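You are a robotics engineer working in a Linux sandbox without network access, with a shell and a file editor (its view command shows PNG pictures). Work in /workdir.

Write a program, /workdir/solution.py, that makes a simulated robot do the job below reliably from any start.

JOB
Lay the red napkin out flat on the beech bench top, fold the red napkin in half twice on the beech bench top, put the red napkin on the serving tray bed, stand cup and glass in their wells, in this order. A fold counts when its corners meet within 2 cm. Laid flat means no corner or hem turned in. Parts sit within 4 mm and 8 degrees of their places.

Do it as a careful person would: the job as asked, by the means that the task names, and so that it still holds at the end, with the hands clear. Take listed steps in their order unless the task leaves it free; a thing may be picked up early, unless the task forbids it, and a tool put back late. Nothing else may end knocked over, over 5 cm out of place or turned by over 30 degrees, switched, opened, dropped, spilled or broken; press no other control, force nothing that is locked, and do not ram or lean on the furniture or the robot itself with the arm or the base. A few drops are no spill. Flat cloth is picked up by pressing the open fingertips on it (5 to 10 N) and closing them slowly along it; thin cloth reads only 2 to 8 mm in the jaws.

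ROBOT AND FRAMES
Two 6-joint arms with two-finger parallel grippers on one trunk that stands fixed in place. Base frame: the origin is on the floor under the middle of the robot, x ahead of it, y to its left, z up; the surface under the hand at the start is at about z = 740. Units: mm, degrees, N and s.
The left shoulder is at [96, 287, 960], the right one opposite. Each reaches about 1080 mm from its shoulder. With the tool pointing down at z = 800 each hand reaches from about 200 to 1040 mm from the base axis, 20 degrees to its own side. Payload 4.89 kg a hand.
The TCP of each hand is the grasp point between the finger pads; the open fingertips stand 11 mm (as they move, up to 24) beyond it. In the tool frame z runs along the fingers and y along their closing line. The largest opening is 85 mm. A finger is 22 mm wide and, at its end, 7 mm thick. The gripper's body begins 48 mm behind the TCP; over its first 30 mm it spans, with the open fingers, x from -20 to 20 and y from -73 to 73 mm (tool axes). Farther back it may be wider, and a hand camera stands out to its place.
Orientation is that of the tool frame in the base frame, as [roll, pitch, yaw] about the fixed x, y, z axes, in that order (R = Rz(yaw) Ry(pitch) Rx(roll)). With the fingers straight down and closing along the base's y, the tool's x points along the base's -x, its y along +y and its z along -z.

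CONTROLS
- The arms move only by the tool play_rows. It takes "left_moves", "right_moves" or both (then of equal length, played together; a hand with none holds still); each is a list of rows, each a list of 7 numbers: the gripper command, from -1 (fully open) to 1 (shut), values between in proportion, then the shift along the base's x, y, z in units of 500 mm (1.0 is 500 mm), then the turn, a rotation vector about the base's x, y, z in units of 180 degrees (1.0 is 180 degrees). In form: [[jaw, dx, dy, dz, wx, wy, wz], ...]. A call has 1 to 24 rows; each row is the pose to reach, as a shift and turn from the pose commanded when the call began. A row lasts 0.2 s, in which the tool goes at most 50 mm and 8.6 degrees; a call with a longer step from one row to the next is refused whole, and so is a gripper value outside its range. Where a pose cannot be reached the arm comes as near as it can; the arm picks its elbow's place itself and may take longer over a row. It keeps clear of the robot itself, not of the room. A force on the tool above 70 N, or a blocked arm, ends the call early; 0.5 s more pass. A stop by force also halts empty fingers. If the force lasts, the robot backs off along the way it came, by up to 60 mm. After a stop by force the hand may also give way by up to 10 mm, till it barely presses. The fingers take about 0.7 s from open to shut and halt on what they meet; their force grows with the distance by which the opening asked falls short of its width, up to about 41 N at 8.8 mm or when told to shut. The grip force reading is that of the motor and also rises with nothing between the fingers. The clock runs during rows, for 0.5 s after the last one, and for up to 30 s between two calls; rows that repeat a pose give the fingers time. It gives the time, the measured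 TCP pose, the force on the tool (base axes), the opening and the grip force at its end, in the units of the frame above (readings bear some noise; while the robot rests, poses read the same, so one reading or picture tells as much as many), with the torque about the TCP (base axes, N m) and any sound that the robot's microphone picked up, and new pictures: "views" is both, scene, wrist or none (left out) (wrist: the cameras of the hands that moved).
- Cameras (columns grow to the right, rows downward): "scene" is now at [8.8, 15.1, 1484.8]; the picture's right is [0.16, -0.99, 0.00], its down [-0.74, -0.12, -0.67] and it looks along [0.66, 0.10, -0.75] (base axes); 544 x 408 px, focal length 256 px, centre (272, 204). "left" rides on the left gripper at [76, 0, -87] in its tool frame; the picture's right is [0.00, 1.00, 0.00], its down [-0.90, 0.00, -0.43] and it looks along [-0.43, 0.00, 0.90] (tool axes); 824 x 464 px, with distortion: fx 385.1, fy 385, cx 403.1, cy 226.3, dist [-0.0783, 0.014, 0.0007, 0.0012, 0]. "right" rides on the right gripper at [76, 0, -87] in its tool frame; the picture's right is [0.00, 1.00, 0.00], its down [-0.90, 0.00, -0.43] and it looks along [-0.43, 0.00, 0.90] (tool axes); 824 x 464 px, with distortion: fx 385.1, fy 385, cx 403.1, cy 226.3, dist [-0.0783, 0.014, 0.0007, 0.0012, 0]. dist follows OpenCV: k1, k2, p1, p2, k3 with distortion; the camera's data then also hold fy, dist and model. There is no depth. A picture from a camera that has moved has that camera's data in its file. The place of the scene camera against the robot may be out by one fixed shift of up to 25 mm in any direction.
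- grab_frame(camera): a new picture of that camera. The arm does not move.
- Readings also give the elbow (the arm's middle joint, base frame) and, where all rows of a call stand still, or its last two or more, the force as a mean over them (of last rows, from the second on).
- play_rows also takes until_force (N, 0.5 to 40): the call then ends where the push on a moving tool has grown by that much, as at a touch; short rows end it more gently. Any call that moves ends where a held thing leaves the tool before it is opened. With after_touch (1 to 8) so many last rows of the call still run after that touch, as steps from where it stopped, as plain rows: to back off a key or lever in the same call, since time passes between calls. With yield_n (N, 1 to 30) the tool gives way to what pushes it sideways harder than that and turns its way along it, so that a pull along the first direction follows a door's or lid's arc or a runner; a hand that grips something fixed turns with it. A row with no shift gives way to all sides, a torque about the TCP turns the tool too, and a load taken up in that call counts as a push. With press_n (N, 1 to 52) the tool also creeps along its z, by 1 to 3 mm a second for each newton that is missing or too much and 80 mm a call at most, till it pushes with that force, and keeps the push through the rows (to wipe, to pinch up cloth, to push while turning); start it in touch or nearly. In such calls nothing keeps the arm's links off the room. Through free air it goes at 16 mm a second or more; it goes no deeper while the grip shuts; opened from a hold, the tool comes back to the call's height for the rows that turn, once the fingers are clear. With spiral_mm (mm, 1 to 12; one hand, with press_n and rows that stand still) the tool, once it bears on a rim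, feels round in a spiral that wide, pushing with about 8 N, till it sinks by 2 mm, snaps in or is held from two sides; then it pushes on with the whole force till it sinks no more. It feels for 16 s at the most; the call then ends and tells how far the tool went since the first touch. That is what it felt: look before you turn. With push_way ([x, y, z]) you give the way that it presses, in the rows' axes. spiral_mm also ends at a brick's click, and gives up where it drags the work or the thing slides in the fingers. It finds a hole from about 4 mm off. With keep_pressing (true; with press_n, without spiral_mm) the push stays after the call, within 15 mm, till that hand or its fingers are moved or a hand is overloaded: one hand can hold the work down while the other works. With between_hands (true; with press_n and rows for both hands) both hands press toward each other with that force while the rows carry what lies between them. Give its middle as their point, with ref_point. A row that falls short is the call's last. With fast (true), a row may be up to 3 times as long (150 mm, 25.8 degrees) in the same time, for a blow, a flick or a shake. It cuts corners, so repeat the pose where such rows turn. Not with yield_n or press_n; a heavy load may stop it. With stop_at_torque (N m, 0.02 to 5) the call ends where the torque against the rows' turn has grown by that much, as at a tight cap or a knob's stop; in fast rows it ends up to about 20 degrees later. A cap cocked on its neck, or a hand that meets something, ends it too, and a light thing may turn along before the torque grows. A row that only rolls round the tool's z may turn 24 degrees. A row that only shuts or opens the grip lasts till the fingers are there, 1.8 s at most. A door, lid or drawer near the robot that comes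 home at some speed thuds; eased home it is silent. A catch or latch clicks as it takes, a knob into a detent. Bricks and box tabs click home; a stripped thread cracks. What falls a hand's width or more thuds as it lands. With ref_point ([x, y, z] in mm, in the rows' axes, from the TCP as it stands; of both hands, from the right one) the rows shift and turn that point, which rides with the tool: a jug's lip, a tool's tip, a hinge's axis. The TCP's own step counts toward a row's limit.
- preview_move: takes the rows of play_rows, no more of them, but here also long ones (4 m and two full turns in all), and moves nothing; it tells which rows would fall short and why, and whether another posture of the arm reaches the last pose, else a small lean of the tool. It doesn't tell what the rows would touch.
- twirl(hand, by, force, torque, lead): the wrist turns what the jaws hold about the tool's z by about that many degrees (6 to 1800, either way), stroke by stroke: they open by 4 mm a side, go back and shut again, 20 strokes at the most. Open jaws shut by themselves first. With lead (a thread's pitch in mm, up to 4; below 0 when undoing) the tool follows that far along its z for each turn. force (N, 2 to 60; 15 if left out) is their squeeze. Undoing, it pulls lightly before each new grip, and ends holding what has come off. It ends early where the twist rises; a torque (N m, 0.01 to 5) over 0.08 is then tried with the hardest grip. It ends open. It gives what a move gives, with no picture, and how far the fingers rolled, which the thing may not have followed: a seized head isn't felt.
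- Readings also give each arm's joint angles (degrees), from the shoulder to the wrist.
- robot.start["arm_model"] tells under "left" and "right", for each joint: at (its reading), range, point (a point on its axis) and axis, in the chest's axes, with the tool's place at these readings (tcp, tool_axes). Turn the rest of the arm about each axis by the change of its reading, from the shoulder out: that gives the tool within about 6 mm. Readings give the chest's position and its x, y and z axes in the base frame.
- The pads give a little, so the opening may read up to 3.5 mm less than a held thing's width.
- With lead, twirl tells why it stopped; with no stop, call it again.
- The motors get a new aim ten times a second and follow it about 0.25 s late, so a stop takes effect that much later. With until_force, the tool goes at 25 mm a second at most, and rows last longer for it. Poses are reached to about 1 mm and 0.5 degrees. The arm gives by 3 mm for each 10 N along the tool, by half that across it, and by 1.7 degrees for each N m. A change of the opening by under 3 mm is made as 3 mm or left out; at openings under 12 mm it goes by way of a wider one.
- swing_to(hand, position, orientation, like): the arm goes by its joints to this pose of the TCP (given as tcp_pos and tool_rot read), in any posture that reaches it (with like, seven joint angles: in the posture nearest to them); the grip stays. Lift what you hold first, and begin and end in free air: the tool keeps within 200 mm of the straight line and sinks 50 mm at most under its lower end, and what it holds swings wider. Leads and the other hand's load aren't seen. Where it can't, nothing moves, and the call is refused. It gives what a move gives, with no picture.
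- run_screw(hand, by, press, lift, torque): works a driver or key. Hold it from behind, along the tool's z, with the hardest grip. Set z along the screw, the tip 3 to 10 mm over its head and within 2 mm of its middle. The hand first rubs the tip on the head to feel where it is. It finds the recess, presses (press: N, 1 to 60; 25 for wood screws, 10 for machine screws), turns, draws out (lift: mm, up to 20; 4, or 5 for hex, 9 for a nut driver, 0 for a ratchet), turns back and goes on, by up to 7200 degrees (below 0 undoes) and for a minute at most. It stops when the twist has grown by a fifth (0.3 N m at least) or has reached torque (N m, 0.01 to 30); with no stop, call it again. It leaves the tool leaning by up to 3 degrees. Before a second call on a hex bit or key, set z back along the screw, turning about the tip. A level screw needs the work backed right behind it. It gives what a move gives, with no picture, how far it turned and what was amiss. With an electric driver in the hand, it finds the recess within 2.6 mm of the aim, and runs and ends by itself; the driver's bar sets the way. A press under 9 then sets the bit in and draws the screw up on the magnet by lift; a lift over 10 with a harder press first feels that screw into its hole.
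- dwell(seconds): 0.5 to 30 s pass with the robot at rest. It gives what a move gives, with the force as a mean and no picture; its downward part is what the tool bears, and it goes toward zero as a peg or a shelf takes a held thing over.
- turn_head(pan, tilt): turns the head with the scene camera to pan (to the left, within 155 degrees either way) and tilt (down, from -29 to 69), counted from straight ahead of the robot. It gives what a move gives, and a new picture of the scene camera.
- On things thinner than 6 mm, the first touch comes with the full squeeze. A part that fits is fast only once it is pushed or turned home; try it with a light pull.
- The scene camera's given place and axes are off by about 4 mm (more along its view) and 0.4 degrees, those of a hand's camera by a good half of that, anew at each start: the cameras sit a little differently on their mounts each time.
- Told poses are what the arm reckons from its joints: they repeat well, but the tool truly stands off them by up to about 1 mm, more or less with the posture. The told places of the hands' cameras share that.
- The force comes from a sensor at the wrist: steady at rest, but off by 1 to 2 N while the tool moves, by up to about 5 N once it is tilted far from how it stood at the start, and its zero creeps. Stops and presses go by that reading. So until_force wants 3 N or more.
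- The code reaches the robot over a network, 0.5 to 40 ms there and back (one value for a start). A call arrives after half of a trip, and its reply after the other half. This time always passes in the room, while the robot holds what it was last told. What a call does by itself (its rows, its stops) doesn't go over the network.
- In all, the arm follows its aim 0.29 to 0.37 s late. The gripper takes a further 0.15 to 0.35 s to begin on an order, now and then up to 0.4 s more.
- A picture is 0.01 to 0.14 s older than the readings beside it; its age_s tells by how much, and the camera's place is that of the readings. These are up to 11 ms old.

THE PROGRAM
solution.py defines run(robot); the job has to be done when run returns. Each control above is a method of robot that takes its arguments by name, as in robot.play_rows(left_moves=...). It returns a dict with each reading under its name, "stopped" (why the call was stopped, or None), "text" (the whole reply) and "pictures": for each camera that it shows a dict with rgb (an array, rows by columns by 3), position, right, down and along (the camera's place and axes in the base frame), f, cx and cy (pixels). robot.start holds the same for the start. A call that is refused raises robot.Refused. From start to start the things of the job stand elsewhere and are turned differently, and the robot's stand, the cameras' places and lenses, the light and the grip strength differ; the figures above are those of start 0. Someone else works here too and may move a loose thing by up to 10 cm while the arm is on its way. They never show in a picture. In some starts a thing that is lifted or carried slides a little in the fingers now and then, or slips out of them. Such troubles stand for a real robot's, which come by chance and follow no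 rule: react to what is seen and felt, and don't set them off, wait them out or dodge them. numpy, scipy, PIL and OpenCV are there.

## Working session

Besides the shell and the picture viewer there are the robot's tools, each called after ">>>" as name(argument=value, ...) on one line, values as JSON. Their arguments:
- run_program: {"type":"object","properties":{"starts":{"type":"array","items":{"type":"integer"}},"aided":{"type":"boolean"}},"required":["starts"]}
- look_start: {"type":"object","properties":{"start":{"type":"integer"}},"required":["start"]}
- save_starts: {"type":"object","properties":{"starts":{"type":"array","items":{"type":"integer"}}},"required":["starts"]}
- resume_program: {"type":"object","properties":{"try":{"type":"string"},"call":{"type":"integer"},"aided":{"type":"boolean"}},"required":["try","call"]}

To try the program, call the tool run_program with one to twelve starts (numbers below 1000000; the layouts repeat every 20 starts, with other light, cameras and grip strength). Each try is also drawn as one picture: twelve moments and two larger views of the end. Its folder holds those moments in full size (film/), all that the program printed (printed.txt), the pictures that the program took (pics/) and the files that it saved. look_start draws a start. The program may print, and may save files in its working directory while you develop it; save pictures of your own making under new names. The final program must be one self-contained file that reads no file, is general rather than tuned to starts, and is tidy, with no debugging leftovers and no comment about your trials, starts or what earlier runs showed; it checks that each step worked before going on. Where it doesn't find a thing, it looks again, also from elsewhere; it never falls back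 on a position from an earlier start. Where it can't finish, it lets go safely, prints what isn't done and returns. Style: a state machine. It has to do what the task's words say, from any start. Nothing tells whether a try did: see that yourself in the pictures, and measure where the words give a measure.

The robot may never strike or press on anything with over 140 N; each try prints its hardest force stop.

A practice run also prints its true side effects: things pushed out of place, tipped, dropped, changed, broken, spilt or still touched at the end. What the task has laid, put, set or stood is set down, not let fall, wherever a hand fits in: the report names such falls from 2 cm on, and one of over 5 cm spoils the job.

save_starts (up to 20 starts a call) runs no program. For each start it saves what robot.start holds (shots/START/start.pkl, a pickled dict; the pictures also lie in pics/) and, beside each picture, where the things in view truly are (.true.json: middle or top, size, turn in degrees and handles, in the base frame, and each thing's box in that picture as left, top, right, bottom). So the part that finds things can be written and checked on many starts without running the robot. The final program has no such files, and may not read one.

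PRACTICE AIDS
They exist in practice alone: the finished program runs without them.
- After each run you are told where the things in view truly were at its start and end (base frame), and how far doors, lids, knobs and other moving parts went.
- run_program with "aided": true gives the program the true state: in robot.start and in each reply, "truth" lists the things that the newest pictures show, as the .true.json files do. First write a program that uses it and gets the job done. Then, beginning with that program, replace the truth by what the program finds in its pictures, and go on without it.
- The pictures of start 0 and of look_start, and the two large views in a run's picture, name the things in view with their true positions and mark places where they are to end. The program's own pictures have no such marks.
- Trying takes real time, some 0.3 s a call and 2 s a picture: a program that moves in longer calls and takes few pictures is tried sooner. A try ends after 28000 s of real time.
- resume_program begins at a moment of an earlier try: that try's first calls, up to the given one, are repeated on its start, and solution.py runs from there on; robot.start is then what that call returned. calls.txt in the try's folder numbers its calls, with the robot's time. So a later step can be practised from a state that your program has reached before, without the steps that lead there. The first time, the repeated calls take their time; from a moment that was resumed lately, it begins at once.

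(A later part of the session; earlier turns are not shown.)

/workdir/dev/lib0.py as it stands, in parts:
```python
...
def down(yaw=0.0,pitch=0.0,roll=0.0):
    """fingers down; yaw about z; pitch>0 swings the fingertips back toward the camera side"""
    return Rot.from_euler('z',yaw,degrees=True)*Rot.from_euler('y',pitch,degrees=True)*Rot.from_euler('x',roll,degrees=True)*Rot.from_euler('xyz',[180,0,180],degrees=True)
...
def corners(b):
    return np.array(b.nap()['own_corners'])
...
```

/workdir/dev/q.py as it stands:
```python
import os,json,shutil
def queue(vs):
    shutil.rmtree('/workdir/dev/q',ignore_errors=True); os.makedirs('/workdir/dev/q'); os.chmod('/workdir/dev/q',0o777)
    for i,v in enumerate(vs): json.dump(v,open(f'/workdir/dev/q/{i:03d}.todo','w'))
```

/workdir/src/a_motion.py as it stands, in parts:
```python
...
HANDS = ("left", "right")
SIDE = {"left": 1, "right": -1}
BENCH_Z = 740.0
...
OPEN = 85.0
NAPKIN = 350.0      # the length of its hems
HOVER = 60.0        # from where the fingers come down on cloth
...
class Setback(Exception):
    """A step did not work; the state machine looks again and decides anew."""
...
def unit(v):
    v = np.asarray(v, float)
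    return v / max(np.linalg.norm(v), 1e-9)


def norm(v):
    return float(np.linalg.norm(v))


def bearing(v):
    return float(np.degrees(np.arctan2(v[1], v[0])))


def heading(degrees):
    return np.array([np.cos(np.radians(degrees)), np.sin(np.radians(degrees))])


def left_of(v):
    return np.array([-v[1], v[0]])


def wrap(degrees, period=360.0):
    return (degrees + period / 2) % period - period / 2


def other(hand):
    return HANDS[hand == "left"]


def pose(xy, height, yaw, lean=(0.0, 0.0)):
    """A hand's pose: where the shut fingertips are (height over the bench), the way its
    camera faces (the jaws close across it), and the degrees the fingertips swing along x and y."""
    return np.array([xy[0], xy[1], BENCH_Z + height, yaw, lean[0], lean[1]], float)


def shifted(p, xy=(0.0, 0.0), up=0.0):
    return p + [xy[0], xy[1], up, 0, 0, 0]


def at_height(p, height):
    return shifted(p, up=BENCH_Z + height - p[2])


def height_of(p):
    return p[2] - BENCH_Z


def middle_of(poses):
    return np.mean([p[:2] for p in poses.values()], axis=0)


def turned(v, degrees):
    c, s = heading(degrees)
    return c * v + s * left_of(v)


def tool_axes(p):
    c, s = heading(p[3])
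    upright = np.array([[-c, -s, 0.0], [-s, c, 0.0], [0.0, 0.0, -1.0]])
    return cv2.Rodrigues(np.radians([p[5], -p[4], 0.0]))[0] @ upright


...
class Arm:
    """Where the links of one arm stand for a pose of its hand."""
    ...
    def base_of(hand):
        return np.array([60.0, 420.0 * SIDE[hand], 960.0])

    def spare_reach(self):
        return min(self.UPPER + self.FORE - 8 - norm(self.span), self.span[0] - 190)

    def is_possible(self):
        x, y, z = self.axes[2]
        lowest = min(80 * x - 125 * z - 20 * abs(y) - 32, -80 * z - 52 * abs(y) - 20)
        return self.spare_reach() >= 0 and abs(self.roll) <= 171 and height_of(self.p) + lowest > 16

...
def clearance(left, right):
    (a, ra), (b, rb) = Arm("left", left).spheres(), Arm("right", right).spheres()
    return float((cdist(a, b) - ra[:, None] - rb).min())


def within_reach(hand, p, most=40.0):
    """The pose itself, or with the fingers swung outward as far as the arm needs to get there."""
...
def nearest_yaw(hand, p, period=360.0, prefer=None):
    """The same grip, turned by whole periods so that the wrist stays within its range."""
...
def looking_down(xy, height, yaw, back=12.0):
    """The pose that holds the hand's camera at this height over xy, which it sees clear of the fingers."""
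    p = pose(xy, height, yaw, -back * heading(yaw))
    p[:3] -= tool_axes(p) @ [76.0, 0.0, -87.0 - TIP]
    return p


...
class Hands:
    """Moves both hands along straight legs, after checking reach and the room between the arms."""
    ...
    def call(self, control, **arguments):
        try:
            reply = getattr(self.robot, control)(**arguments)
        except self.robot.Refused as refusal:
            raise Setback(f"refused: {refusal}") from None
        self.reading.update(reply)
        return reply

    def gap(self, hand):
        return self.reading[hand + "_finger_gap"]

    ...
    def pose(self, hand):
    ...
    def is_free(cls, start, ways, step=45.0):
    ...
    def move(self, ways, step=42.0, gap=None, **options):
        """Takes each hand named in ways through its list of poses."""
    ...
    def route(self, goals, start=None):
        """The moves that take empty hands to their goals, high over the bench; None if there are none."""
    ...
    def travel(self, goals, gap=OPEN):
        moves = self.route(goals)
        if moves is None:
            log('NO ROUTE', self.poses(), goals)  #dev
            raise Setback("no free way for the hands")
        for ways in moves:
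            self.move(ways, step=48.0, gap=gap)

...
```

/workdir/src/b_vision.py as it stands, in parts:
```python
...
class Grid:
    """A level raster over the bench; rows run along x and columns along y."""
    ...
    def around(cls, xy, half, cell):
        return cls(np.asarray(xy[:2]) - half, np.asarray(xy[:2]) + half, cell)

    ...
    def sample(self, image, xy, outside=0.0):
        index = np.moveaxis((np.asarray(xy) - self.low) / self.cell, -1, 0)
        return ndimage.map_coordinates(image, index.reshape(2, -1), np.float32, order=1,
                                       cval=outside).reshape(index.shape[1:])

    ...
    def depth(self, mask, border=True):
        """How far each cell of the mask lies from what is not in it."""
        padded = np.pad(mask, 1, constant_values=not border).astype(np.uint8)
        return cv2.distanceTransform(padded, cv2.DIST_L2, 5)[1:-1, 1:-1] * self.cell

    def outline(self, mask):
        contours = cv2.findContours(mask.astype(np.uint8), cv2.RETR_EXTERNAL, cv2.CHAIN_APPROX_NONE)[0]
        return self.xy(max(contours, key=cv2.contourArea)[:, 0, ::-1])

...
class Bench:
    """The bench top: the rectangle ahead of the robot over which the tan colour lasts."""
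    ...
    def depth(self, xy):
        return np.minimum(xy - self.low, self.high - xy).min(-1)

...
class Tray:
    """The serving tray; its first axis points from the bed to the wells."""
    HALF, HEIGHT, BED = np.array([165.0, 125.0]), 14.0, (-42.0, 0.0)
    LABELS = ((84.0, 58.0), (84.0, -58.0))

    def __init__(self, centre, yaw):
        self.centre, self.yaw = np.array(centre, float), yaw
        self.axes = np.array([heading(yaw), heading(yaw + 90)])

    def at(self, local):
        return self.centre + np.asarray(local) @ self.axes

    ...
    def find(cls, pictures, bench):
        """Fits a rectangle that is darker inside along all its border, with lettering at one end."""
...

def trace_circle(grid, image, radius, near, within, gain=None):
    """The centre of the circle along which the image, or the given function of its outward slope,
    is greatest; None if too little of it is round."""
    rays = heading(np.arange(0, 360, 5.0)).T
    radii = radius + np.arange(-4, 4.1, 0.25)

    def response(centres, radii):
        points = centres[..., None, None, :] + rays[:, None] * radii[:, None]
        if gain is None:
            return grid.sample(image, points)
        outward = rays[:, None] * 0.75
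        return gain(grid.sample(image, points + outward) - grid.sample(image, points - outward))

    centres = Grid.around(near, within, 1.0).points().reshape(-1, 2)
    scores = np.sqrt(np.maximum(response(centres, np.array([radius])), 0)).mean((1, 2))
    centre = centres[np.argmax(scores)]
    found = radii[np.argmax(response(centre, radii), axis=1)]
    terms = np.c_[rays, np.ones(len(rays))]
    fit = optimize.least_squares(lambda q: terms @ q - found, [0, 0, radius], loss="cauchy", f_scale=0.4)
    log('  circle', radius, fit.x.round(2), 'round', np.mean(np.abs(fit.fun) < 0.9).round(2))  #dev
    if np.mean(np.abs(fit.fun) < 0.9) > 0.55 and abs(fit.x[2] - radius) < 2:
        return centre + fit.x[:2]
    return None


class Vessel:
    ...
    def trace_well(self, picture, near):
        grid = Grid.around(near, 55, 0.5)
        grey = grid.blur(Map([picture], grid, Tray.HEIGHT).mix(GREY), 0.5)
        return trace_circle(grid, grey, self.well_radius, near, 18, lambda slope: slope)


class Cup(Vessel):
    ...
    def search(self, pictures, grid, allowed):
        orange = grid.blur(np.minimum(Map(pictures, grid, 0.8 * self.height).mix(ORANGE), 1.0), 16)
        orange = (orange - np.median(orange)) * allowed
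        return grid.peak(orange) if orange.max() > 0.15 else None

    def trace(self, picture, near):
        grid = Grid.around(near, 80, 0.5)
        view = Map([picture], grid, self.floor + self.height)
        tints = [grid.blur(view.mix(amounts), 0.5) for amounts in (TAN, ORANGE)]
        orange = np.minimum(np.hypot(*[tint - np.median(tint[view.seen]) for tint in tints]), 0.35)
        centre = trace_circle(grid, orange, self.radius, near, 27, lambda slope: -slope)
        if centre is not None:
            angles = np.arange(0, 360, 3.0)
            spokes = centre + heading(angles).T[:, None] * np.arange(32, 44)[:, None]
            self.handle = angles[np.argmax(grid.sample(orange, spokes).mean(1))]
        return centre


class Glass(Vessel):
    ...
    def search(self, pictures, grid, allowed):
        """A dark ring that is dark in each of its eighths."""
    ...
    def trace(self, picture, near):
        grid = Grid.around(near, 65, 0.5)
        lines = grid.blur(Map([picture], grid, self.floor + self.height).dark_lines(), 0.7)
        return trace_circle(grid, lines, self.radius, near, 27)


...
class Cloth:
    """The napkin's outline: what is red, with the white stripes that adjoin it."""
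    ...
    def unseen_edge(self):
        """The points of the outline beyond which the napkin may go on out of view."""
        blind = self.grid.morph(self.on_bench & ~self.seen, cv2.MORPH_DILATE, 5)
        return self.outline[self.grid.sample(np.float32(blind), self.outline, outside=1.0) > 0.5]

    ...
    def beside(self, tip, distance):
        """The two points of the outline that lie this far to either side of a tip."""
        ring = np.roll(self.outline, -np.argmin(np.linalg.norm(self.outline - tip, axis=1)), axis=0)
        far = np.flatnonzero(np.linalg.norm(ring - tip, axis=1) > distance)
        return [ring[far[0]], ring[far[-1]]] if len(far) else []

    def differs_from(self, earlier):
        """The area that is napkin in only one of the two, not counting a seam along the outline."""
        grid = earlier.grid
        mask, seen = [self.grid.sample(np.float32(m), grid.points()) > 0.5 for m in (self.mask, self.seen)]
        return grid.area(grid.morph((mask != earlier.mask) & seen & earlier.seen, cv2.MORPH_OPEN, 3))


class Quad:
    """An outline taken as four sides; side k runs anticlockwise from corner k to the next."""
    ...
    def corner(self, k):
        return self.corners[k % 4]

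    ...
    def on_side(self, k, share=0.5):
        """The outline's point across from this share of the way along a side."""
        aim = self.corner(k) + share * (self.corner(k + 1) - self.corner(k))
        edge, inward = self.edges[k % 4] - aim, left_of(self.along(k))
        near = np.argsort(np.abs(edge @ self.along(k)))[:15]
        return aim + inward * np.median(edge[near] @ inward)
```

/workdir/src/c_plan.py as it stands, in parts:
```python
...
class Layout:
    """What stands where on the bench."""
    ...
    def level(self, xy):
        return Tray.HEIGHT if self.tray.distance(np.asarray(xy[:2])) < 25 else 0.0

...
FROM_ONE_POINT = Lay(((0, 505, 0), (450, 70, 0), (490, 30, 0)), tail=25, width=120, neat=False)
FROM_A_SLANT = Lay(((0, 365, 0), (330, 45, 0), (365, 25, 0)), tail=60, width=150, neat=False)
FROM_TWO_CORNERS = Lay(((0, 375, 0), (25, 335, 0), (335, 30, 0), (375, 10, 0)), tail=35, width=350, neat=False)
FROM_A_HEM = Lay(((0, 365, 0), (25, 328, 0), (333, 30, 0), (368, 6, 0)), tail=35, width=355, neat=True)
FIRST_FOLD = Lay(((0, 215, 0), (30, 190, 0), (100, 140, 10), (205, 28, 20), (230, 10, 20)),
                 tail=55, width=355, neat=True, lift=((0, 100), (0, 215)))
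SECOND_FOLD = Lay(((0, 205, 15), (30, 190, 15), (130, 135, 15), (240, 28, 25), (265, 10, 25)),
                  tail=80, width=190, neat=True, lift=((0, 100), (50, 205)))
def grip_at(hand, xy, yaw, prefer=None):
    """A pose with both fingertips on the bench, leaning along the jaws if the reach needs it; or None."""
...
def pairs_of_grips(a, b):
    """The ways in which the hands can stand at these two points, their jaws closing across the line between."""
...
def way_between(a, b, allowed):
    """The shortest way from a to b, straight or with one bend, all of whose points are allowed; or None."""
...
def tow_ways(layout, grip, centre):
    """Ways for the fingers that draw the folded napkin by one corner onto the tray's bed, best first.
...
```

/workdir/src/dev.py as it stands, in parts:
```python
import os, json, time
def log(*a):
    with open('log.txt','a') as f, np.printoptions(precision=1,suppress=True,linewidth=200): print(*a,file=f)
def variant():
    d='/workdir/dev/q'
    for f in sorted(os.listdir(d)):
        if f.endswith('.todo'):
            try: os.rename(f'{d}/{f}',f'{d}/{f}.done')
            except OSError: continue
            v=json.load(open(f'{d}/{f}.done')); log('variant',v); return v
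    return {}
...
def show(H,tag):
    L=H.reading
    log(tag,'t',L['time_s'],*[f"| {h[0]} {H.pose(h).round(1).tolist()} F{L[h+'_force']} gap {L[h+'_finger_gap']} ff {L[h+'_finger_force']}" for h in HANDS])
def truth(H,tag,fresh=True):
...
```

```bash
cd /workdir; cat > src/d_skills.py <<'E'


# ------------------------------------------------------------------ skills

class Worker:
    """What the robot can do with its eyes and hands; each skill checks its result or raises a Setback."""

    def __init__(self, robot):
        self.hands = Hands(robot)
        self.cup, self.glass = Cup(), Glass()
        self.layout = self.napkin_xy = None

    # --- looking

    def view(self, xy, height, hands=HANDS[::-1], yaws=None, extra=0.0):
        """A picture from this height over xy, taken by the free hand that gets there most easily."""
        options = []
        for h in (h for h in hands if not self.hands.holding[h]):
            now = self.hands.pose(h)
            for yaw, back in itertools.product(yaws or np.arange(-180, 180, 30), (12, 0, 24)):
                p = nearest_yaw(h, looking_down(xy, height, yaw, back), prefer=now[3])
                cost = norm(p[:3] - now[:3]) + 5 * abs(p[3] - now[3]) + 20 * abs(back - 12)
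                if Arm(h, p).is_possible():
                    options.append((cost + 400 * hands.index(h), h, p))
        for _, h, p in sorted(options, key=lambda option: option[0]):
            if self.hands.route({h: p}) is not None:
                self.hands.travel({h: p})
                return self.hands.picture(h)
        raise Setback("no place to look from")

    def see_napkin(self, around=None, height=430.0, cell=1.5):
        """The napkin's whole outline, from as many pictures as that takes."""
        aim = centre = self.napkin_xy if around is None else around
        pictures = []
        for _ in range(4):
            pictures.append(self.view(aim, height))
            cloth = Cloth(pictures, self.layout.bench, Grid.around(centre, 380, 3.0))
            centre, unseen = cloth.centre, cloth.unseen_edge()
            if len(unseen) < 3:
                self.napkin_xy = centre
                low, high = cloth.outline.min(0) - 60, cloth.outline.max(0) + 60
                return Cloth(pictures, self.layout.bench, Grid(low, high, cell))
            aim = unseen[np.argmin(cdist(unseen, unseen).sum(1))]
            aim = aim + 40 * unit(aim - centre)
        raise Setback("the napkin's outline was not seen all round")

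    def see_tail(self, plan, lay):
        """The trailing part of the cloth that was just laid."""
        aim = plan.centre - (lay.half - 70) * plan.forward
        picture = self.view(aim, 430.0)
        return Cloth([picture], self.layout.bench, Grid.around(aim, 330, 2.0))

    def locate(self, vessel, hands=HANDS[::-1]):
        xy = vessel.trace(self.view(vessel.xy, vessel.floor + vessel.height + 200, hands), vessel.xy)
        if xy is None:
            vessel.xy = None
            raise Setback(f"the {vessel.name} is not where it was")
        vessel.xy = xy

    def locate_well(self, vessel):
        """Looks down into the vessel's well and brings the tray's place up to date."""
        tray = self.layout.tray
        near = tray.at(vessel.well)
        xy = vessel.trace_well(self.view(near, 220.0, ["left"]), near)
        if xy is None:
            raise Setback("the tray is not where it was")
        tray.centre += xy - near
        return xy

    def calibrate(self, hand, xy, level, trace):
        """Finds how the camera sits on its mount, from a circle seen from opposite sides at two heights."""
        heights = (level + 190, level + 340)
        for yaw in Arm(hand, pose(xy, 0, 0)).azimuth + np.array([-90, -70, -110, -50, -130]):
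            poses = [looking_down(xy, z, yaw + turn) for z, turn in zip(heights + heights[::-1], (0, 0, 180, 180))]
            if all(Arm(hand, p).is_possible() for p in poses):
                break
        terms, found = [], []
        for p in poses:
            self.hands.travel({hand: p})
            self.hands.call("dwell", seconds=0.5)
            picture = self.hands.picture(hand)
            centre = trace(picture, xy)
            if centre is None:
                raise Setback("a round mark was lost from view")
            across, distance = picture.axes[:2, :2].T, picture.origin[2] - BENCH_Z - level
            terms.append(np.c_[np.eye(2), -across, -across * distance])
            found.append(centre)
        solution, *_ = np.linalg.lstsq(np.vstack(terms), np.hstack(found), rcond=None)
        misfit = np.abs(np.vstack(terms) @ solution - np.hstack(found)).max()
        log('calibrated', hand, solution[:4], solution[4:] * 57.3, 'misfit', round(misfit, 2))  #dev
        if misfit > 1.5:
            raise Setback("a round mark moved while it was measured")
        self.hands.mounting[hand] = self.hands.mounting[hand] + solution[2:]
        return solution[:2]

    # --- cup and glass

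    def vessel_grips(self, hand, vessel):
        """Upright grips round the rim, clear of the handle and of the other vessel, best first."""
        neighbour = self.cup if vessel is self.glass else self.glass
        apart, options = neighbour.xy - vessel.xy, []
        for yaw in np.arange(-180, 180, 15.0):
            p = nearest_yaw(hand, pose(vessel.xy, vessel.floor + vessel.height - 28, yaw))
            off_handle = 0 if vessel.handle is None else abs(wrap(yaw - vessel.handle, 180))
            fingers = np.outer([-60, 60], heading(yaw + 90))
            room = np.linalg.norm(fingers - apart, axis=1).min()
            if off_handle < 45 and room > 55 and Arm(hand, shifted(p, up=70)).spare_reach() > 4:
                cost = off_handle / 30 + max(110 - room, 0) / 20 + abs(p[3] - Arm(hand, p).azimuth) / 90
                options.append((cost, p))
        return [p for _, p in sorted(options, key=lambda option: option[0])]

    def carry_way(self, hand, vessel, goal, napkin):
        """Points from the vessel to the goal that keep on the bench and clear of the napkin and the other vessel."""
        neighbour = self.cup if vessel is self.glass else self.glass
        off_cloth = napkin.grid.depth(~napkin.mask, border=False)

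        def rooms(xy):
            reach = np.linalg.norm(xy - Arm.base_of(hand)[:2], axis=-1)
            return np.array([self.layout.bench.depth(xy) - 45, reach - 300, 880 - reach,
                             np.linalg.norm(xy - neighbour.xy, axis=-1) - 115,
                             napkin.grid.sample(off_cloth, xy, outside=999) - 65])

        least = np.minimum(rooms(np.array([vessel.xy, goal])).min(1) - 3, 0)
        return way_between(vessel.xy, goal, lambda xy: (rooms(xy) >= least[:, None, None]).all(0))

    def move_vessel(self, hand, vessel, goal, floor, napkin):
        """Carries the vessel, just clear of what is under it, and sets it down on the floor at the goal."""
        hands = self.hands
        way, grips = self.carry_way(hand, vessel, goal, napkin), self.vessel_grips(hand, vessel)
        grip = next((p for p in grips if hands.route({hand: shifted(p, up=55)}) is not None), None)
        if way is None or grip is None:
            raise Setback(f"no way to carry the {vessel.name}")
        hands.travel({hand: shifted(grip, up=55)})
        seen = vessel.trace(hands.picture(hand), vessel.xy, strict=False)
        if seen is None or norm(seen - vessel.xy) > 8:
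            raise Setback(f"the {vessel.name} has moved")
        if hands.move({hand: [grip]}, step=5.0, until_force=6):
            raise Setback(f"the fingers met the {vessel.name} too early")
        hands.grip([hand], [2 * vessel.radius + 10] * 2 + [2 * vessel.radius - 7] * 4)
        show(hands, 'gripped ' + vessel.name)  #dev
        if abs(hands.gap(hand) - 2 * vessel.radius) > 5.5:
            raise Setback(f"the {vessel.name} was not gripped")
        hands.holding[hand] = vessel
        standing = height_of(grip) - vessel.floor
        over_tray = self.layout.tray.distance(way) < 75
        heights = standing + 10 + Tray.HEIGHT * ndimage.maximum_filter1d(over_tray, 3)
        swing = Arm(hand, pose(goal, 0, 0)).azimuth - Arm(hand, grip).azimuth
        swing = np.clip(grip[3], *grip[3] + swing + np.array([-25, 25])) - grip[3]
        poses = [pose(xy, z, grip[3] + swing * t) for xy, z, t in zip(way, heights, np.linspace(0, 1, len(way)))]
        stride = max(1, int(24 / np.linalg.norm(np.diff(way, axis=0), axis=1).max()))
        hands.move({hand: poses[:-1:stride] + poses[-1:]}, step=25.0)
        vessel.xy = goal
        self.set_down(hand, at_height(poses[-1], standing + floor), feel=floor > 0)
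        vessel.floor = floor

    def set_down(self, hand, goal, feel=False):
        """Lowers a held vessel until it bears; if that is too early, it feels for the well."""
        hands, vessel = self.hands, self.hands.holding[hand]
        hands.move({hand: [shifted(goal, up=-4)]}, step=1.5, until_force=3.5)
        show(hands, f'touched {hands.pose(hand)[2] - goal[2]:.1f}')  #dev
        if feel and hands.pose(hand)[2] > goal[2] + 3:
            hands.grip([hand], [hands.jaw[hand]] * 3, press_n=6, spiral_mm=4)
            show(hands, f'spiralled {hands.pose(hand)[2] - goal[2]:.1f}')  #dev
        hands.holding[hand] = None
        hands.grip([hand], [2 * vessel.radius + 8] * 2 + [OPEN - 5] * 2)
        hands.move({hand: [shifted(hands.pose(hand), up=55)]}, step=20.0)

    # --- cloth

    def pinch(self, grips, opening, force=8.0, expected=None):
        """Presses the open fingertips on the cloth and closes them along it."""
        hands = self.hands
        hands.travel({h: at_height(p, HOVER) for h, p in grips.items()}, gap=opening)
        self.confirm(list(grips)[-1], expected)
        hands.move({h: [at_height(p, 5 + self.layout.level(p))] for h, p in grips.items()}, step=25.0)
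        hands.grip(list(grips), [opening] * 5 + list(np.arange(opening - 15, 11, -15)) + [0] * 5, press_n=force)
        show(hands, 'pinched')  #dev
        for h in grips:
            hands.holding[h] = "napkin"
        self.check_cloth_held()

    def confirm(self, hand, expected):
        """Makes sure, just before touching it, that the napkin still lies as it was seen."""
        if expected is not None:
            now = Cloth([self.hands.picture(hand)], self.layout.bench, expected.grid)
            log('  differs', now.differs_from(expected))  #dev
            if now.differs_from(expected) > 1200:
                self.napkin_xy = now.centre
                raise Setback("the napkin has moved")

    def check_cloth_held(self):
        for h in HANDS:
            if self.hands.holding[h] == "napkin" and self.hands.gap(h) < 0.7:
                self.hands.holding[h] = None
                raise Setback(f"the {h} hand has no cloth")

    def pick_edge(self, hand, cloth, points, inset):
        """Pinches the cloth just inside the first of these points of its outline that the hand can get to."""
        for point in points:
            outward = cloth.outward(point)
            grips = [grip_at(hand, point - inset * outward, bearing(outward) + turn) for turn in (90, -90)]
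            for grip in sorted((p for p in grips if p is not None),
                               key=lambda p: abs(p[3] - Arm(hand, p).azimuth) + 5 * norm(p[4:])):
                poses = {**self.hands.poses(), hand: grip}
                if (self.hands.route({hand: at_height(grip, HOVER)}) is not None
                        and (not self.hands.holding[other(hand)] or clearance(*poses.values()) > Hands.ROOM)):
                    return self.pinch({hand: grip}, 46)
        raise Setback("no edge of the napkin is within reach")

    def lay(self, plan, taut=None, pause=1.0):
        """Lifts the held cloth till it hangs, draws it out to the width taut and lays it down."""
        hands, laying = self.hands, plan.laying
        hands.move(plan.lifting, step=35.0)
        hands.call("dwell", seconds=pause)
        self.check_cloth_held()
        truth(hands, 'hang')  #dev
        if taut:
            before = hands.poses()
            apart = before["left"][:2] - before["right"][:2]
            spread = unit(apart) * np.clip(taut - norm(apart), 0, 70) / 2
            if norm(spread) > 1:
                hands.move({h: [within_reach(h, shifted(before[h], SIDE[h] * spread))] for h in HANDS},
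                           step=3.0, until_force=3.5)
                show(hands, f'stretched from {norm(apart):.0f} to {norm(hands.pose("left")[:2] - hands.pose("right")[:2]):.0f}')  #dev
                laying = {h: [within_reach(h, shifted(p, hands.pose(h)[:2] - before[h][:2])) for p in way]
                          for h, way in laying.items()}
        hands.move({h: [at_height(p, height_of(p) + self.layout.level(p) * (height_of(p) < 20)) for p in way[1:]]
                    for h, way in laying.items()}, step=25.0)
        self.check_cloth_held()
        self.napkin_xy = plan.centre

    def release(self, names, opening=34.0):
        """Opens the fingers and draws them back along themselves."""
        hands = self.hands
        for h in names:
            hands.holding[h] = None
        poses = {h: hands.pose(h) for h in names}
        hands.move({h: [shifted(p, up=6)] * 3 for h, p in poses.items()}, gap=opening)
        hands.move({h: [within_reach(h, p - np.r_[90 * tool_axes(p)[:, 2], 0, 0, 0])] for h, p in poses.items()})

    def plan_pair(self, lay, ends, preferred, forward=None, check=None):
        """Grips at one of these pairs of points, and a lay that can follow from them."""
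        for a, b in ends:
            for grips in pairs_of_grips(a, b)[:4]:
                if self.hands.route({h: at_height(p, HOVER) for h, p in grips.items()}) is None:
                    continue
                forwards = [bearing(a - b) + 90, bearing(a - b) - 90] if forward is None else [forward]
                plan = lay.plan(self.layout, grips, grips, forwards, preferred, check)
                if plan:
                    return grips, plan
        return None, None

    def lay_held(self, lay, taut=None):
        """Lays the cloth down roughly, away from the robot, from the points at which it is held."""
        poses = self.hands.poses()
        grips = {h: poses[h] for h in HANDS if self.hands.holding[h]}
        line = bearing(poses["left"][:2] - poses["right"][:2])
        if len(grips) == 1:
            idle = other(*grips)
            self.hands.travel({idle: Hands.REST[idle]})
        plan = lay.plan(self.layout, grips, self.hands.poses(), [line + 90, line - 90] * (len(grips) - 1), [0])
        if plan is None:
            raise Setback("no room to lay the napkin down")
        log('lay', plan.centre, bearing(plan.forward))  #dev
        self.lay(plan, taut)
        truth(self.hands, 'laid')  #dev
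        return plan

    def let_go(self):
        """Sets down whatever is held and lifts the open hands clear."""
        hands = self.hands
        for h in HANDS:
            held = hands.holding[h]
            if isinstance(held, Vessel):
                held.xy, held.floor = hands.pose(h)[:2], 0.0
                self.set_down(h, at_height(hands.pose(h), held.height - 28))
        holders = [h for h in HANDS if hands.holding[h]]
        if holders:
            poses = {h: hands.pose(h) for h in holders}
            inward = (self.layout.workplace() - middle_of(poses)) * (max(map(height_of, poses.values())) > 60)
            for share in (1.0, 0.5, 0.0):
                ways = {h: [within_reach(h, at_height(shifted(p, share * inward), 25))] for h, p in poses.items()}
                if hands.is_free(hands.poses(), ways):
                    hands.move(ways, step=30.0)
                    break
            self.napkin_xy = middle_of({h: hands.pose(h) for h in holders})
        hands.holding = {h: None for h in HANDS}
        hands.grip(HANDS, [max(70.0, *hands.jaw.values())] * 3)
        low = {h: p for h, p in hands.poses().items() if height_of(p) < Hands.TRAVEL_HEIGHT}
        if low:
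            hands.move({h: [within_reach(h, at_height(p, Hands.TRAVEL_HEIGHT))] for h, p in low.items()}, step=30.0)
E
cat > src/e_job.py <<'E'


# ------------------------------------------------------------------ the state machine

class Job(Worker):
    """Each state is a method that does one step and returns the next state."""
    MOST_SETBACKS, MOST_STEPS = 14, 90

    def __init__(self, robot):
        super().__init__(robot)
        self.calibrated = set()
        self.folds = self.relays = self.picks = self.pulls = 0
        self.napkin_served = False
        self.cloth = self.quad = None

    def run(self):
        state, setbacks = self.survey, 0
        for _ in range(self.MOST_STEPS):
            log('==', state.__name__, self.hands.reading['time_s'])  #dev
            if state.__name__ == V.get('stop'): break  #dev
            try:
                state = state()
            except Setback as setback:
                print(f"{state.__name__}: {setback}")
                log('SETBACK', setback)  #dev
                setbacks += 1
                state = self.recover if setbacks <= self.MOST_SETBACKS else None
            if state is None:
                break
        self.finish()

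    def finish(self):
        try:
            self.let_go()
            self.hands.travel(Hands.REST)
        except Setback as setback:
            print(f"finish: {setback}")
        undone = [what for what, done in (
            ("fold the napkin twice", self.folds == 2), ("put the napkin on the tray", self.napkin_served),
            ("stand the cup in its well", self.cup.served), ("stand the glass in its well", self.glass.served))
            if not done]
        print("Not done: " + "; ".join(undone) if undone else "Done.")

    def recover(self):
        if "napkin" in self.hands.holding.values() and self.hands.pose("left")[2] > 0 and self.folds < 2:
            self.folds = 0
        self.let_go()
        return self.survey

    def survey(self):
        """Looks over the whole bench with both hands and finds everything on it."""
        hands, pictures = self.hands, []
        for x, back in ((510, 25), (630, 0)):
            hands.travel({h: looking_down((x, y), 480, 0, back) for h, y in zip(HANDS, (450, -170))})
            pictures += [hands.picture(h) for h in HANDS]
        bench = self.layout.bench if self.layout else Bench(pictures)
        self.layout = Layout(bench, Tray.find(pictures, bench), (self.cup, self.glass))
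        self.cloth = Cloth(pictures, bench, bench.grid(3.0))
        self.napkin_xy = self.cloth.centre
        grid = bench.grid(1.5)
        points = grid.points()
        allowed = ((bench.depth(points) > 15) * (self.cloth.grid.sample(np.float32(self.cloth.mask), points) < 0.5)
                   * np.where(self.layout.tray.distance(points) < 0, 0.7, 1.0))
        for vessel in (self.cup, self.glass):
            if vessel.xy is None:
                vessel.xy = vessel.search(pictures, grid, allowed)
                if vessel.xy is None:
                    raise Setback(f"the {vessel.name} was not found")
                vessel.floor = 0.0 if self.layout.tray.distance(vessel.xy) > 0 else 10.0
            allowed *= np.linalg.norm(points - vessel.xy, axis=-1) > 45
        log('layout', bench.low, bench.high, self.layout.tray.centre, self.layout.tray.yaw, self.cup.xy, self.glass.xy, self.napkin_xy, self.layout.workplace())  #dev
        return self.prepare

    def prepare(self):
        """Calibrates each hand's camera once, and then goes on with whatever is still to do."""
        tray, glass = self.layout.tray, self.glass
        if "left" not in self.calibrated:
            near = tray.at(glass.well)
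            tray.centre += self.calibrate("left", near, Tray.HEIGHT, glass.trace_well) - near
            self.calibrated.add("left")
        if "right" not in self.calibrated:
            near, glass.xy = glass.xy, None
            glass.xy = self.calibrate("right", near, glass.height, glass.trace)
            self.calibrated.add("right")
        if self.napkin_served:
            return self.serve_vessel
        return self.clear_workplace

    def clear_workplace(self):
        """Stands the cup and the glass aside, where the left hand can fetch them later."""
        layout, workplace = self.layout, self.layout.workplace()
        vessel = next((v for v in (self.glass, self.cup) if norm(v.xy - workplace) < 400), None)
        if vessel is None:
            return (self.inspect, self.check_first_fold, self.check_second_fold)[self.folds]
        neighbour = self.cup if vessel is self.glass else self.glass
        self.locate(vessel)
        spots = layout.bench.grid(15.0).points().reshape(-1, 2)
        reach = {h: np.linalg.norm(spots - Arm.base_of(h)[:2], axis=1) for h in HANDS}
        free = ((layout.bench.depth(spots) > 50) & (layout.tray.distance(spots) > 70)
                & (np.linalg.norm(spots - neighbour.xy, axis=1) > 135)
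                & (cdist(spots, self.cloth.outline).min(1) > 90) & (reach["left"] > 350) & (reach["left"] < 800))
        cost = np.linalg.norm(spots - vessel.xy, axis=1)
        if norm(vessel.xy - Arm.base_of("left")[:2]) < 850 and self.vessel_grips("left", vessel):
            hand = "left"
            cost += 4 * np.maximum(520 - np.linalg.norm(spots - workplace, axis=1), 0)
            cost += 4 * np.maximum(workplace[1] + 380 - spots[:, 1], 0)
        else:
            hand = "right"
            free &= (reach["right"] > 350) & (reach["right"] < 800)
        self.move_vessel(hand, vessel, spots[np.argmin(np.where(free, cost, np.inf))], 0.0, self.cloth)
        return self.clear_workplace

    # --- laying the napkin flat

    def inspect(self):
        """Decides from the napkin's outline how to get it flat."""
        self.folds = 0
        self.cloth = self.see_napkin()
        quad = self.quad = Quad(self.cloth)
        share = quad.area / NAPKIN ** 2
        log('quad share', round(share, 3), 'sides', quad.sides, 'diag', quad.diagonals, 'blunt', quad.bluntness, 'dents', quad.dents, 'corners', quad.corners.round().tolist())  #dev
        truth(self.hands, 'inspected', fresh=False)  #dev
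        if (share > 0.93 and quad.sides.min() > NAPKIN - 20 and quad.bluntness.max() < 7 and quad.dents.max() < 18
                and self.layout.room(quad.corners).min() > 0):
            self.relays = 0
            if self.pulls < 3 and (np.ptp(quad.diagonals) > 5 or quad.diagonals.min() < 1.4 * NAPKIN):
                return self.square_up
            return self.first_fold
        self.pulls = 0
        if share > 0.62 and self.relays < 4:
            return self.relay
        self.relays = 0
        return self.pick_tip

    def pick_tip(self):
        self.picks += 1
        tips = self.cloth.tips()[:4]
        start = (self.picks - 1) % len(tips)
        hand = "right" if self.cloth.centre[1] < 150 else "left"
        self.pick_edge(hand, self.cloth, tips[start:] + tips[:start], 18)
        return self.hang_from_one

    def hang_from_one(self):
        """Cloth that hangs from one point ends in a corner; a corner is held if that is a diagonal away."""
        holder = next(h for h in HANDS if self.hands.holding[h])
        plan = self.lay_held(FROM_ONE_POINT)
        cloth = self.see_tail(plan, FROM_ONE_POINT)
        distances = np.linalg.norm(cloth.outline - self.hands.pose(holder)[:2], axis=1)
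        tip = cloth.outline[np.argmax(distances)]
        log('tail', tip, round(distances.max()))  #dev
        if distances.max() < 1.22 * NAPKIN:
            self.pick_edge(other(holder), cloth, [tip], 18)
            self.release([holder])
            return self.hang_from_one
        axis = unit(self.hands.pose(holder)[:2] - tip)
        sides = sorted(cloth.beside(tip, 110), key=lambda point: -abs((point - tip) @ left_of(axis)))
        self.pick_edge(other(holder), cloth, sides, 12)
        self.helper = other(holder)
        return self.hang_from_slant

    def hang_from_slant(self):
        """Held at a corner and beside the opposite one, the cloth trails a corner that adjoins the held one."""
        plan = self.lay_held(FROM_A_SLANT)
        self.release([self.helper])
        cloth = self.see_tail(plan, FROM_A_SLANT)
        tip = cloth.outline[np.argmin(cloth.outline @ plan.forward)]
        log('tail', tip, round(norm(tip - self.hands.pose(other(self.helper))[:2])))  #dev
        self.pick_edge(self.helper, cloth, [tip], 18)
        return self.hang_from_corners

    def hang_from_corners(self):
        self.lay_held(FROM_TWO_CORNERS, taut=NAPKIN - 30)
        self.release(HANDS, 46)
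        return self.inspect

    def relay(self):
        """Takes the best hem by its ends and lays the napkin down afresh, the same side up."""
        self.relays += 1
        quad, inset, side = self.quad, 12.0, 16.0
        flaws = (quad.bluntness + np.roll(quad.bluntness, -1) + quad.dents / 2
                 + np.abs(quad.sides - NAPKIN) / 3)
        for k in np.argsort(flaws):
            along, inward = quad.along(k), left_of(quad.along(k))
            ends = [corner + way * (side + 1.4 * blunt) * along for corner, blunt, way in zip(
                (quad.corner(k), quad.corner(k + 1)), np.roll(np.maximum(quad.bluntness - 4, 0), -k), (1, -1))]
            shares = [(end - quad.corner(k)) @ along / quad.sides[k] for end in ends]
            points = [quad.on_side(k, share) + inset * inward for share in shares]
            grips, plan = self.plan_pair(FROM_A_HEM, [points], [0, 180], bearing(-inward))
            if plan:
                log('relay side', k, flaws, plan.centre, bearing(plan.forward))  #dev
                self.pinch(grips, 40, expected=self.cloth)
                self.lay(plan, taut=norm(points[0] - points[1]) + NAPKIN + 2 - quad.sides[k])
                self.release(HANDS, 40)
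                return self.inspect
        return self.pick_tip

    def square_up(self):
        """Presses on the ends of the shorter diagonal and draws them apart."""
        self.pulls += 1
        hands, k = self.hands, int(np.argmin(self.quad.diagonals))
        a, b = self.quad.corner(k), self.quad.corner(k + 2)
        pull = np.clip(1.425 * NAPKIN - self.quad.diagonals[k], 5, 25)
        for grips in pairs_of_grips(a - 28 * unit(a - b), b + 28 * unit(a - b)):
            hover = {h: at_height(p, HOVER) for h, p in grips.items()}
            if hands.route(hover) is not None:
                hands.travel(hover, gap=0.0)
                self.confirm("right", self.cloth)
                hands.move({h: [at_height(p, 4)] for h, p in grips.items()}, step=25.0)
                hands.grip(HANDS, [0] * 5, press_n=4)
                outward = unit(grips["left"][:2] - grips["right"][:2]) * pull / 2
                hands.move({h: [shifted(p, SIDE[h] * outward)] for h, p in hands.poses().items()}, step=2.0, press_n=4)
                hands.move({h: [at_height(p, HOVER)] for h, p in hands.poses().items()})
                break
        return self.inspect

    # --- folding

    def first_fold(self):
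        """Lifts the napkin by the ends of a middle line, so that it hangs doubled, and lays it down."""
        quad, ends = self.quad, []
        for k in sorted((0, 1), key=lambda k: abs(quad.along(k)[0])):
            a, b = quad.on_side(k), quad.on_side(k + 2)
            ends.append((a + 14 * unit(b - a), b + 14 * unit(a - b)))

        def allows_second(centre, forward, _):
            return len(pairs_of_grips(centre + 70 * forward, centre - 47 * forward)) > 0

        grips, plan = self.plan_pair(FIRST_FOLD, ends, [90], check=allows_second)
        if plan is None:
            return self.relay
        self.pinch(grips, 44, 9.0, expected=self.cloth)
        self.lay(plan, taut=V.get('taut1'), pause=1.5)
        self.release(HANDS, 30)
        self.folds, self.spine = 1, plan.forward
        return self.check_first_fold

    def check_first_fold(self):
        self.cloth = self.see_napkin(height=380.0, cell=1.0)
        quad = self.quad = Quad(self.cloth)
        log('fold1 sides', quad.sides, 'blunt', quad.bluntness, 'dents', quad.dents, 'corners', quad.corners.round().tolist())  #dev
        truth(self.hands, 'FOLD1', fresh=False)  #dev
        return self.second_fold

    def second_fold(self):
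        """Does the same across the doubled napkin, with a wide pinch that takes both layers."""
        quad = self.quad
        k = int(np.argmin([left_of(quad.along(k)) @ self.spine for k in range(4)]))
        spine, hems = quad.on_side(k), quad.on_side(k + 2)
        ends = [(spine + 18 * unit(hems - spine), hems + 40 * unit(spine - hems))]
        grips, plan = self.plan_pair(SECOND_FOLD, ends, [0, 180])
        if plan is None:
            raise Setback("no room for the second fold")
        self.pinch(grips, 76, 10.0, expected=self.cloth)
        self.lay(plan, pause=1.5)
        self.release(HANDS, 30)
        turn = wrap(bearing(plan.forward) - bearing(quad.along(k)), 180)
        self.folds, self.closed_corner = 2, plan.forward + turned(self.spine, turn)
        return self.check_second_fold

    def check_second_fold(self):
        self.cloth = self.see_napkin(height=320.0, cell=1.0)
        quad = self.quad = Quad(self.cloth)
        log('fold2 sides', quad.sides, 'blunt', quad.bluntness, 'dents', quad.dents, 'corners', quad.corners.round().tolist())  #dev
        truth(self.hands, 'FOLD2', fresh=False)  #dev
        return self.serve_napkin

    # --- serving

    def serve_napkin(self):
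        """Draws the folded napkin onto the tray's bed by its closed corner."""
        hands, quad = self.hands, self.quad
        self.locate_well(self.glass)
        k = int(np.argmax(quad.corners @ self.closed_corner))
        facing = unit(quad.corner(k) - quad.centre)
        spot = quad.tips[k] - 22 * facing
        for (fingers, turns), side in itertools.product(tow_ways(self.layout, spot, quad.centre), (90, -90)):
            grip = grip_at("left", spot, bearing(facing) + side)
            if grip is None:
                continue
            way = [within_reach("left", pose(xy, 32, grip[3] + turn)) for xy, turn in zip(fingers, turns)]
            way = way[:-2] + [at_height(way[-2], 26), at_height(way[-1], 16)]
            if Hands.is_free({"left": grip, "right": Hands.REST["right"]}, {"left": way}):
                break
        else:
            raise Setback("no way onto the tray")
        hands.travel({"left": at_height(grip, Hands.TRAVEL_HEIGHT), "right": Hands.REST["right"]})
        self.pinch({"left": grip}, 56, expected=self.cloth)
        hands.move({"left": way}, step=25.0)
        self.check_cloth_held()
        self.release(["left"], 56)
        self.napkin_xy, self.closed_corner = self.layout.tray.at(Tray.BED), heading(bearing(facing) + turns[-1])
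        return self.check_served

    def check_served(self):
        self.cloth = self.see_napkin(height=320.0, cell=1.0)
        quad = self.quad = Quad(self.cloth)
        tray = self.layout.tray
        log('served off', quad.centre - tray.at(Tray.BED), 'turn', wrap(bearing(quad.along(0)) - tray.yaw, 90))  #dev
        truth(self.hands, 'SERVED', fresh=False)  #dev
        self.napkin_served = True
        return self.serve_vessel

    def serve_vessel(self):
        """Stands the cup, and then the glass, in its well."""
        vessel = next((v for v in (self.cup, self.glass) if not v.served), None)
        if vessel is None:
            return None
        if vessel.floor == 0:
            vessel.well_xy = self.locate_well(vessel)
        self.locate(vessel, ["left"])
        self.move_vessel("left", vessel, vessel.well_xy, Tray.FLOOR, self.cloth)
        self.locate(vessel, ["left"])
        log('vessel off', vessel.xy - vessel.well_xy)  #dev
        vessel.served = norm(vessel.xy - vessel.well_xy) < 3
        return self.serve_vessel


def run(robot):
    V.update(variant())  #dev
    Job(robot).run()
E
python3 - <<'E'
s=open('/workdir/src/b_vision.py').read()
s=s.replace("HALF, HEIGHT, BED = np.array([165.0, 125.0]), 14.0, (-42.0, 0.0)","HALF, HEIGHT, FLOOR, BED = np.array([165.0, 125.0]), 14.0, 6.0, (-42.0, 0.0)")
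s=s.replace("def trace_circle(grid, image, radius, near, within, gain=None):","def trace_circle(grid, image, radius, near, within, gain=None, strict=True):")
s=s.replace("> 0.55 and abs(fit.x[2] - radius) < 2:","> (0.55 if strict else 0.35) and abs(fit.x[2] - radius) < (2 if strict else 4):")
s=s.replace("def trace(self, picture, near):","def trace(self, picture, near, strict=True):")
s=s.replace("lambda slope: -slope)\n        if centre is not None:","lambda slope: -slope, strict)\n        if strict and centre is not None:").replace("self.radius, near, 27)","self.radius, near, 27, strict=strict)")
open('/workdir/src/b_vision.py','w').write(s)
s=open('/workdir/src/dev.py').read()
s=s.replace("def log(*a):","V={}\ndef log(*a):")
open('/workdir/src/dev.py','w').write(s)
E
cat > build.sh <<'E'
#!/bin/sh
cd /workdir/src
if [ "$1" = final ]; then cat head.py a_motion.py b_vision.py c_plan.py d_skills.py e_job.py | grep -v '#dev$' > ../solution.py
else cat a_motion.py dev.py b_vision.py c_plan.py d_skills.py e_job.py $1 > ../solution.py; fi
python3 -m py_compile ../solution.py
E
chmod +x build.sh; ./build.sh; python3 -m pyflakes solution.py 2>/dev/null | head; cd dev; python3 -c "
from q import queue
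queue([dict(stop='inspect')]*3)"
```

```text
(no output)
```

```bash
cd /workdir; ls; wc -l src/*; cat build.sh; cat src/dev.py; cat dev/q.py
```

```text
__pycache__
build.sh
dev
pics
runs
shots
solution.py
src
start0
  310 src/a_motion.py
  407 src/b_vision.py
  174 src/c_plan.py
  291 src/d_skills.py
   29 src/dev.py
  320 src/e_job.py
   21 src/x_c1.py
   34 src/x_common.py
   17 src/x_f1.py
   11 src/x_f2.py
    8 src/x_f3.py
   19 src/x_f4.py
    4 src/x_f5.py
   18 src/x_f6.py
   17 src/x_g1.py
   16 src/x_g2.py
   15 src/x_g3.py
   15 src/x_p1.py
   15 src/x_p2.py
   21 src/x_s1.py
   21 src/x_z1.py
 1783 total
#!/bin/sh
cd /workdir/src
if [ "$1" = final ]; then cat head.py a_motion.py b_vision.py c_plan.py d_skills.py e_job.py | grep -v '#dev$' > ../solution.py
else cat a_motion.py dev.py b_vision.py c_plan.py d_skills.py e_job.py $1 > ../solution.py; fi
python3 -m py_compile ../solution.py
import os, json, time
V={}
def log(*a):
    with open('log.txt','a') as f, np.printoptions(precision=1,suppress=True,linewidth=200): print(*a,file=f)
def variant():
    d='/workdir/dev/q'
    for f in sorted(os.listdir(d)):
        if f.endswith('.todo'):
            try: os.rename(f'{d}/{f}',f'{d}/{f}.done')
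            except OSError: continue
            v=json.load(open(f'{d}/{f}.done')); log('variant',v); return v
    return {}
def thing(H,name='red napkin'):
    tr=H.reading.get('truth')
    if tr is None: return None
    if isinstance(tr,dict): tr=tr['things']
    for t in tr:
        if t['name']==name: return t
def show(H,tag):
    L=H.reading
    log(tag,'t',L['time_s'],*[f"| {h[0]} {H.pose(h).round(1).tolist()} F{L[h+'_force']} gap {L[h+'_finger_gap']} ff {L[h+'_finger_force']}" for h in HANDS])
def truth(H,tag,fresh=True):
    if 'truth' not in H.reading: return
    if fresh: H.call('grab_frame',camera='scene')
    n=thing(H)
    if not n: log('T',tag,None); return
    oc=np.array(n['own_corners']); D=cdist(oc,oc)
    log('T',tag,'t',H.reading['time_s'],oc.astype(int).tolist(),'open',n['lies_open'],'top',n['top_z'],'pairs',np.sort(D[np.triu_indices(4,1)])[[0,1,5]].round(1))
    return oc
import os,json,shutil
def queue(vs):
    shutil.rmtree('/workdir/dev/q',ignore_errors=True); os.makedirs('/workdir/dev/q'); os.chmod('/workdir/dev/q',0o777)
    for i,v in enumerate(vs): json.dump(v,open(f'/workdir/dev/q/{i:03d}.todo','w'))
```

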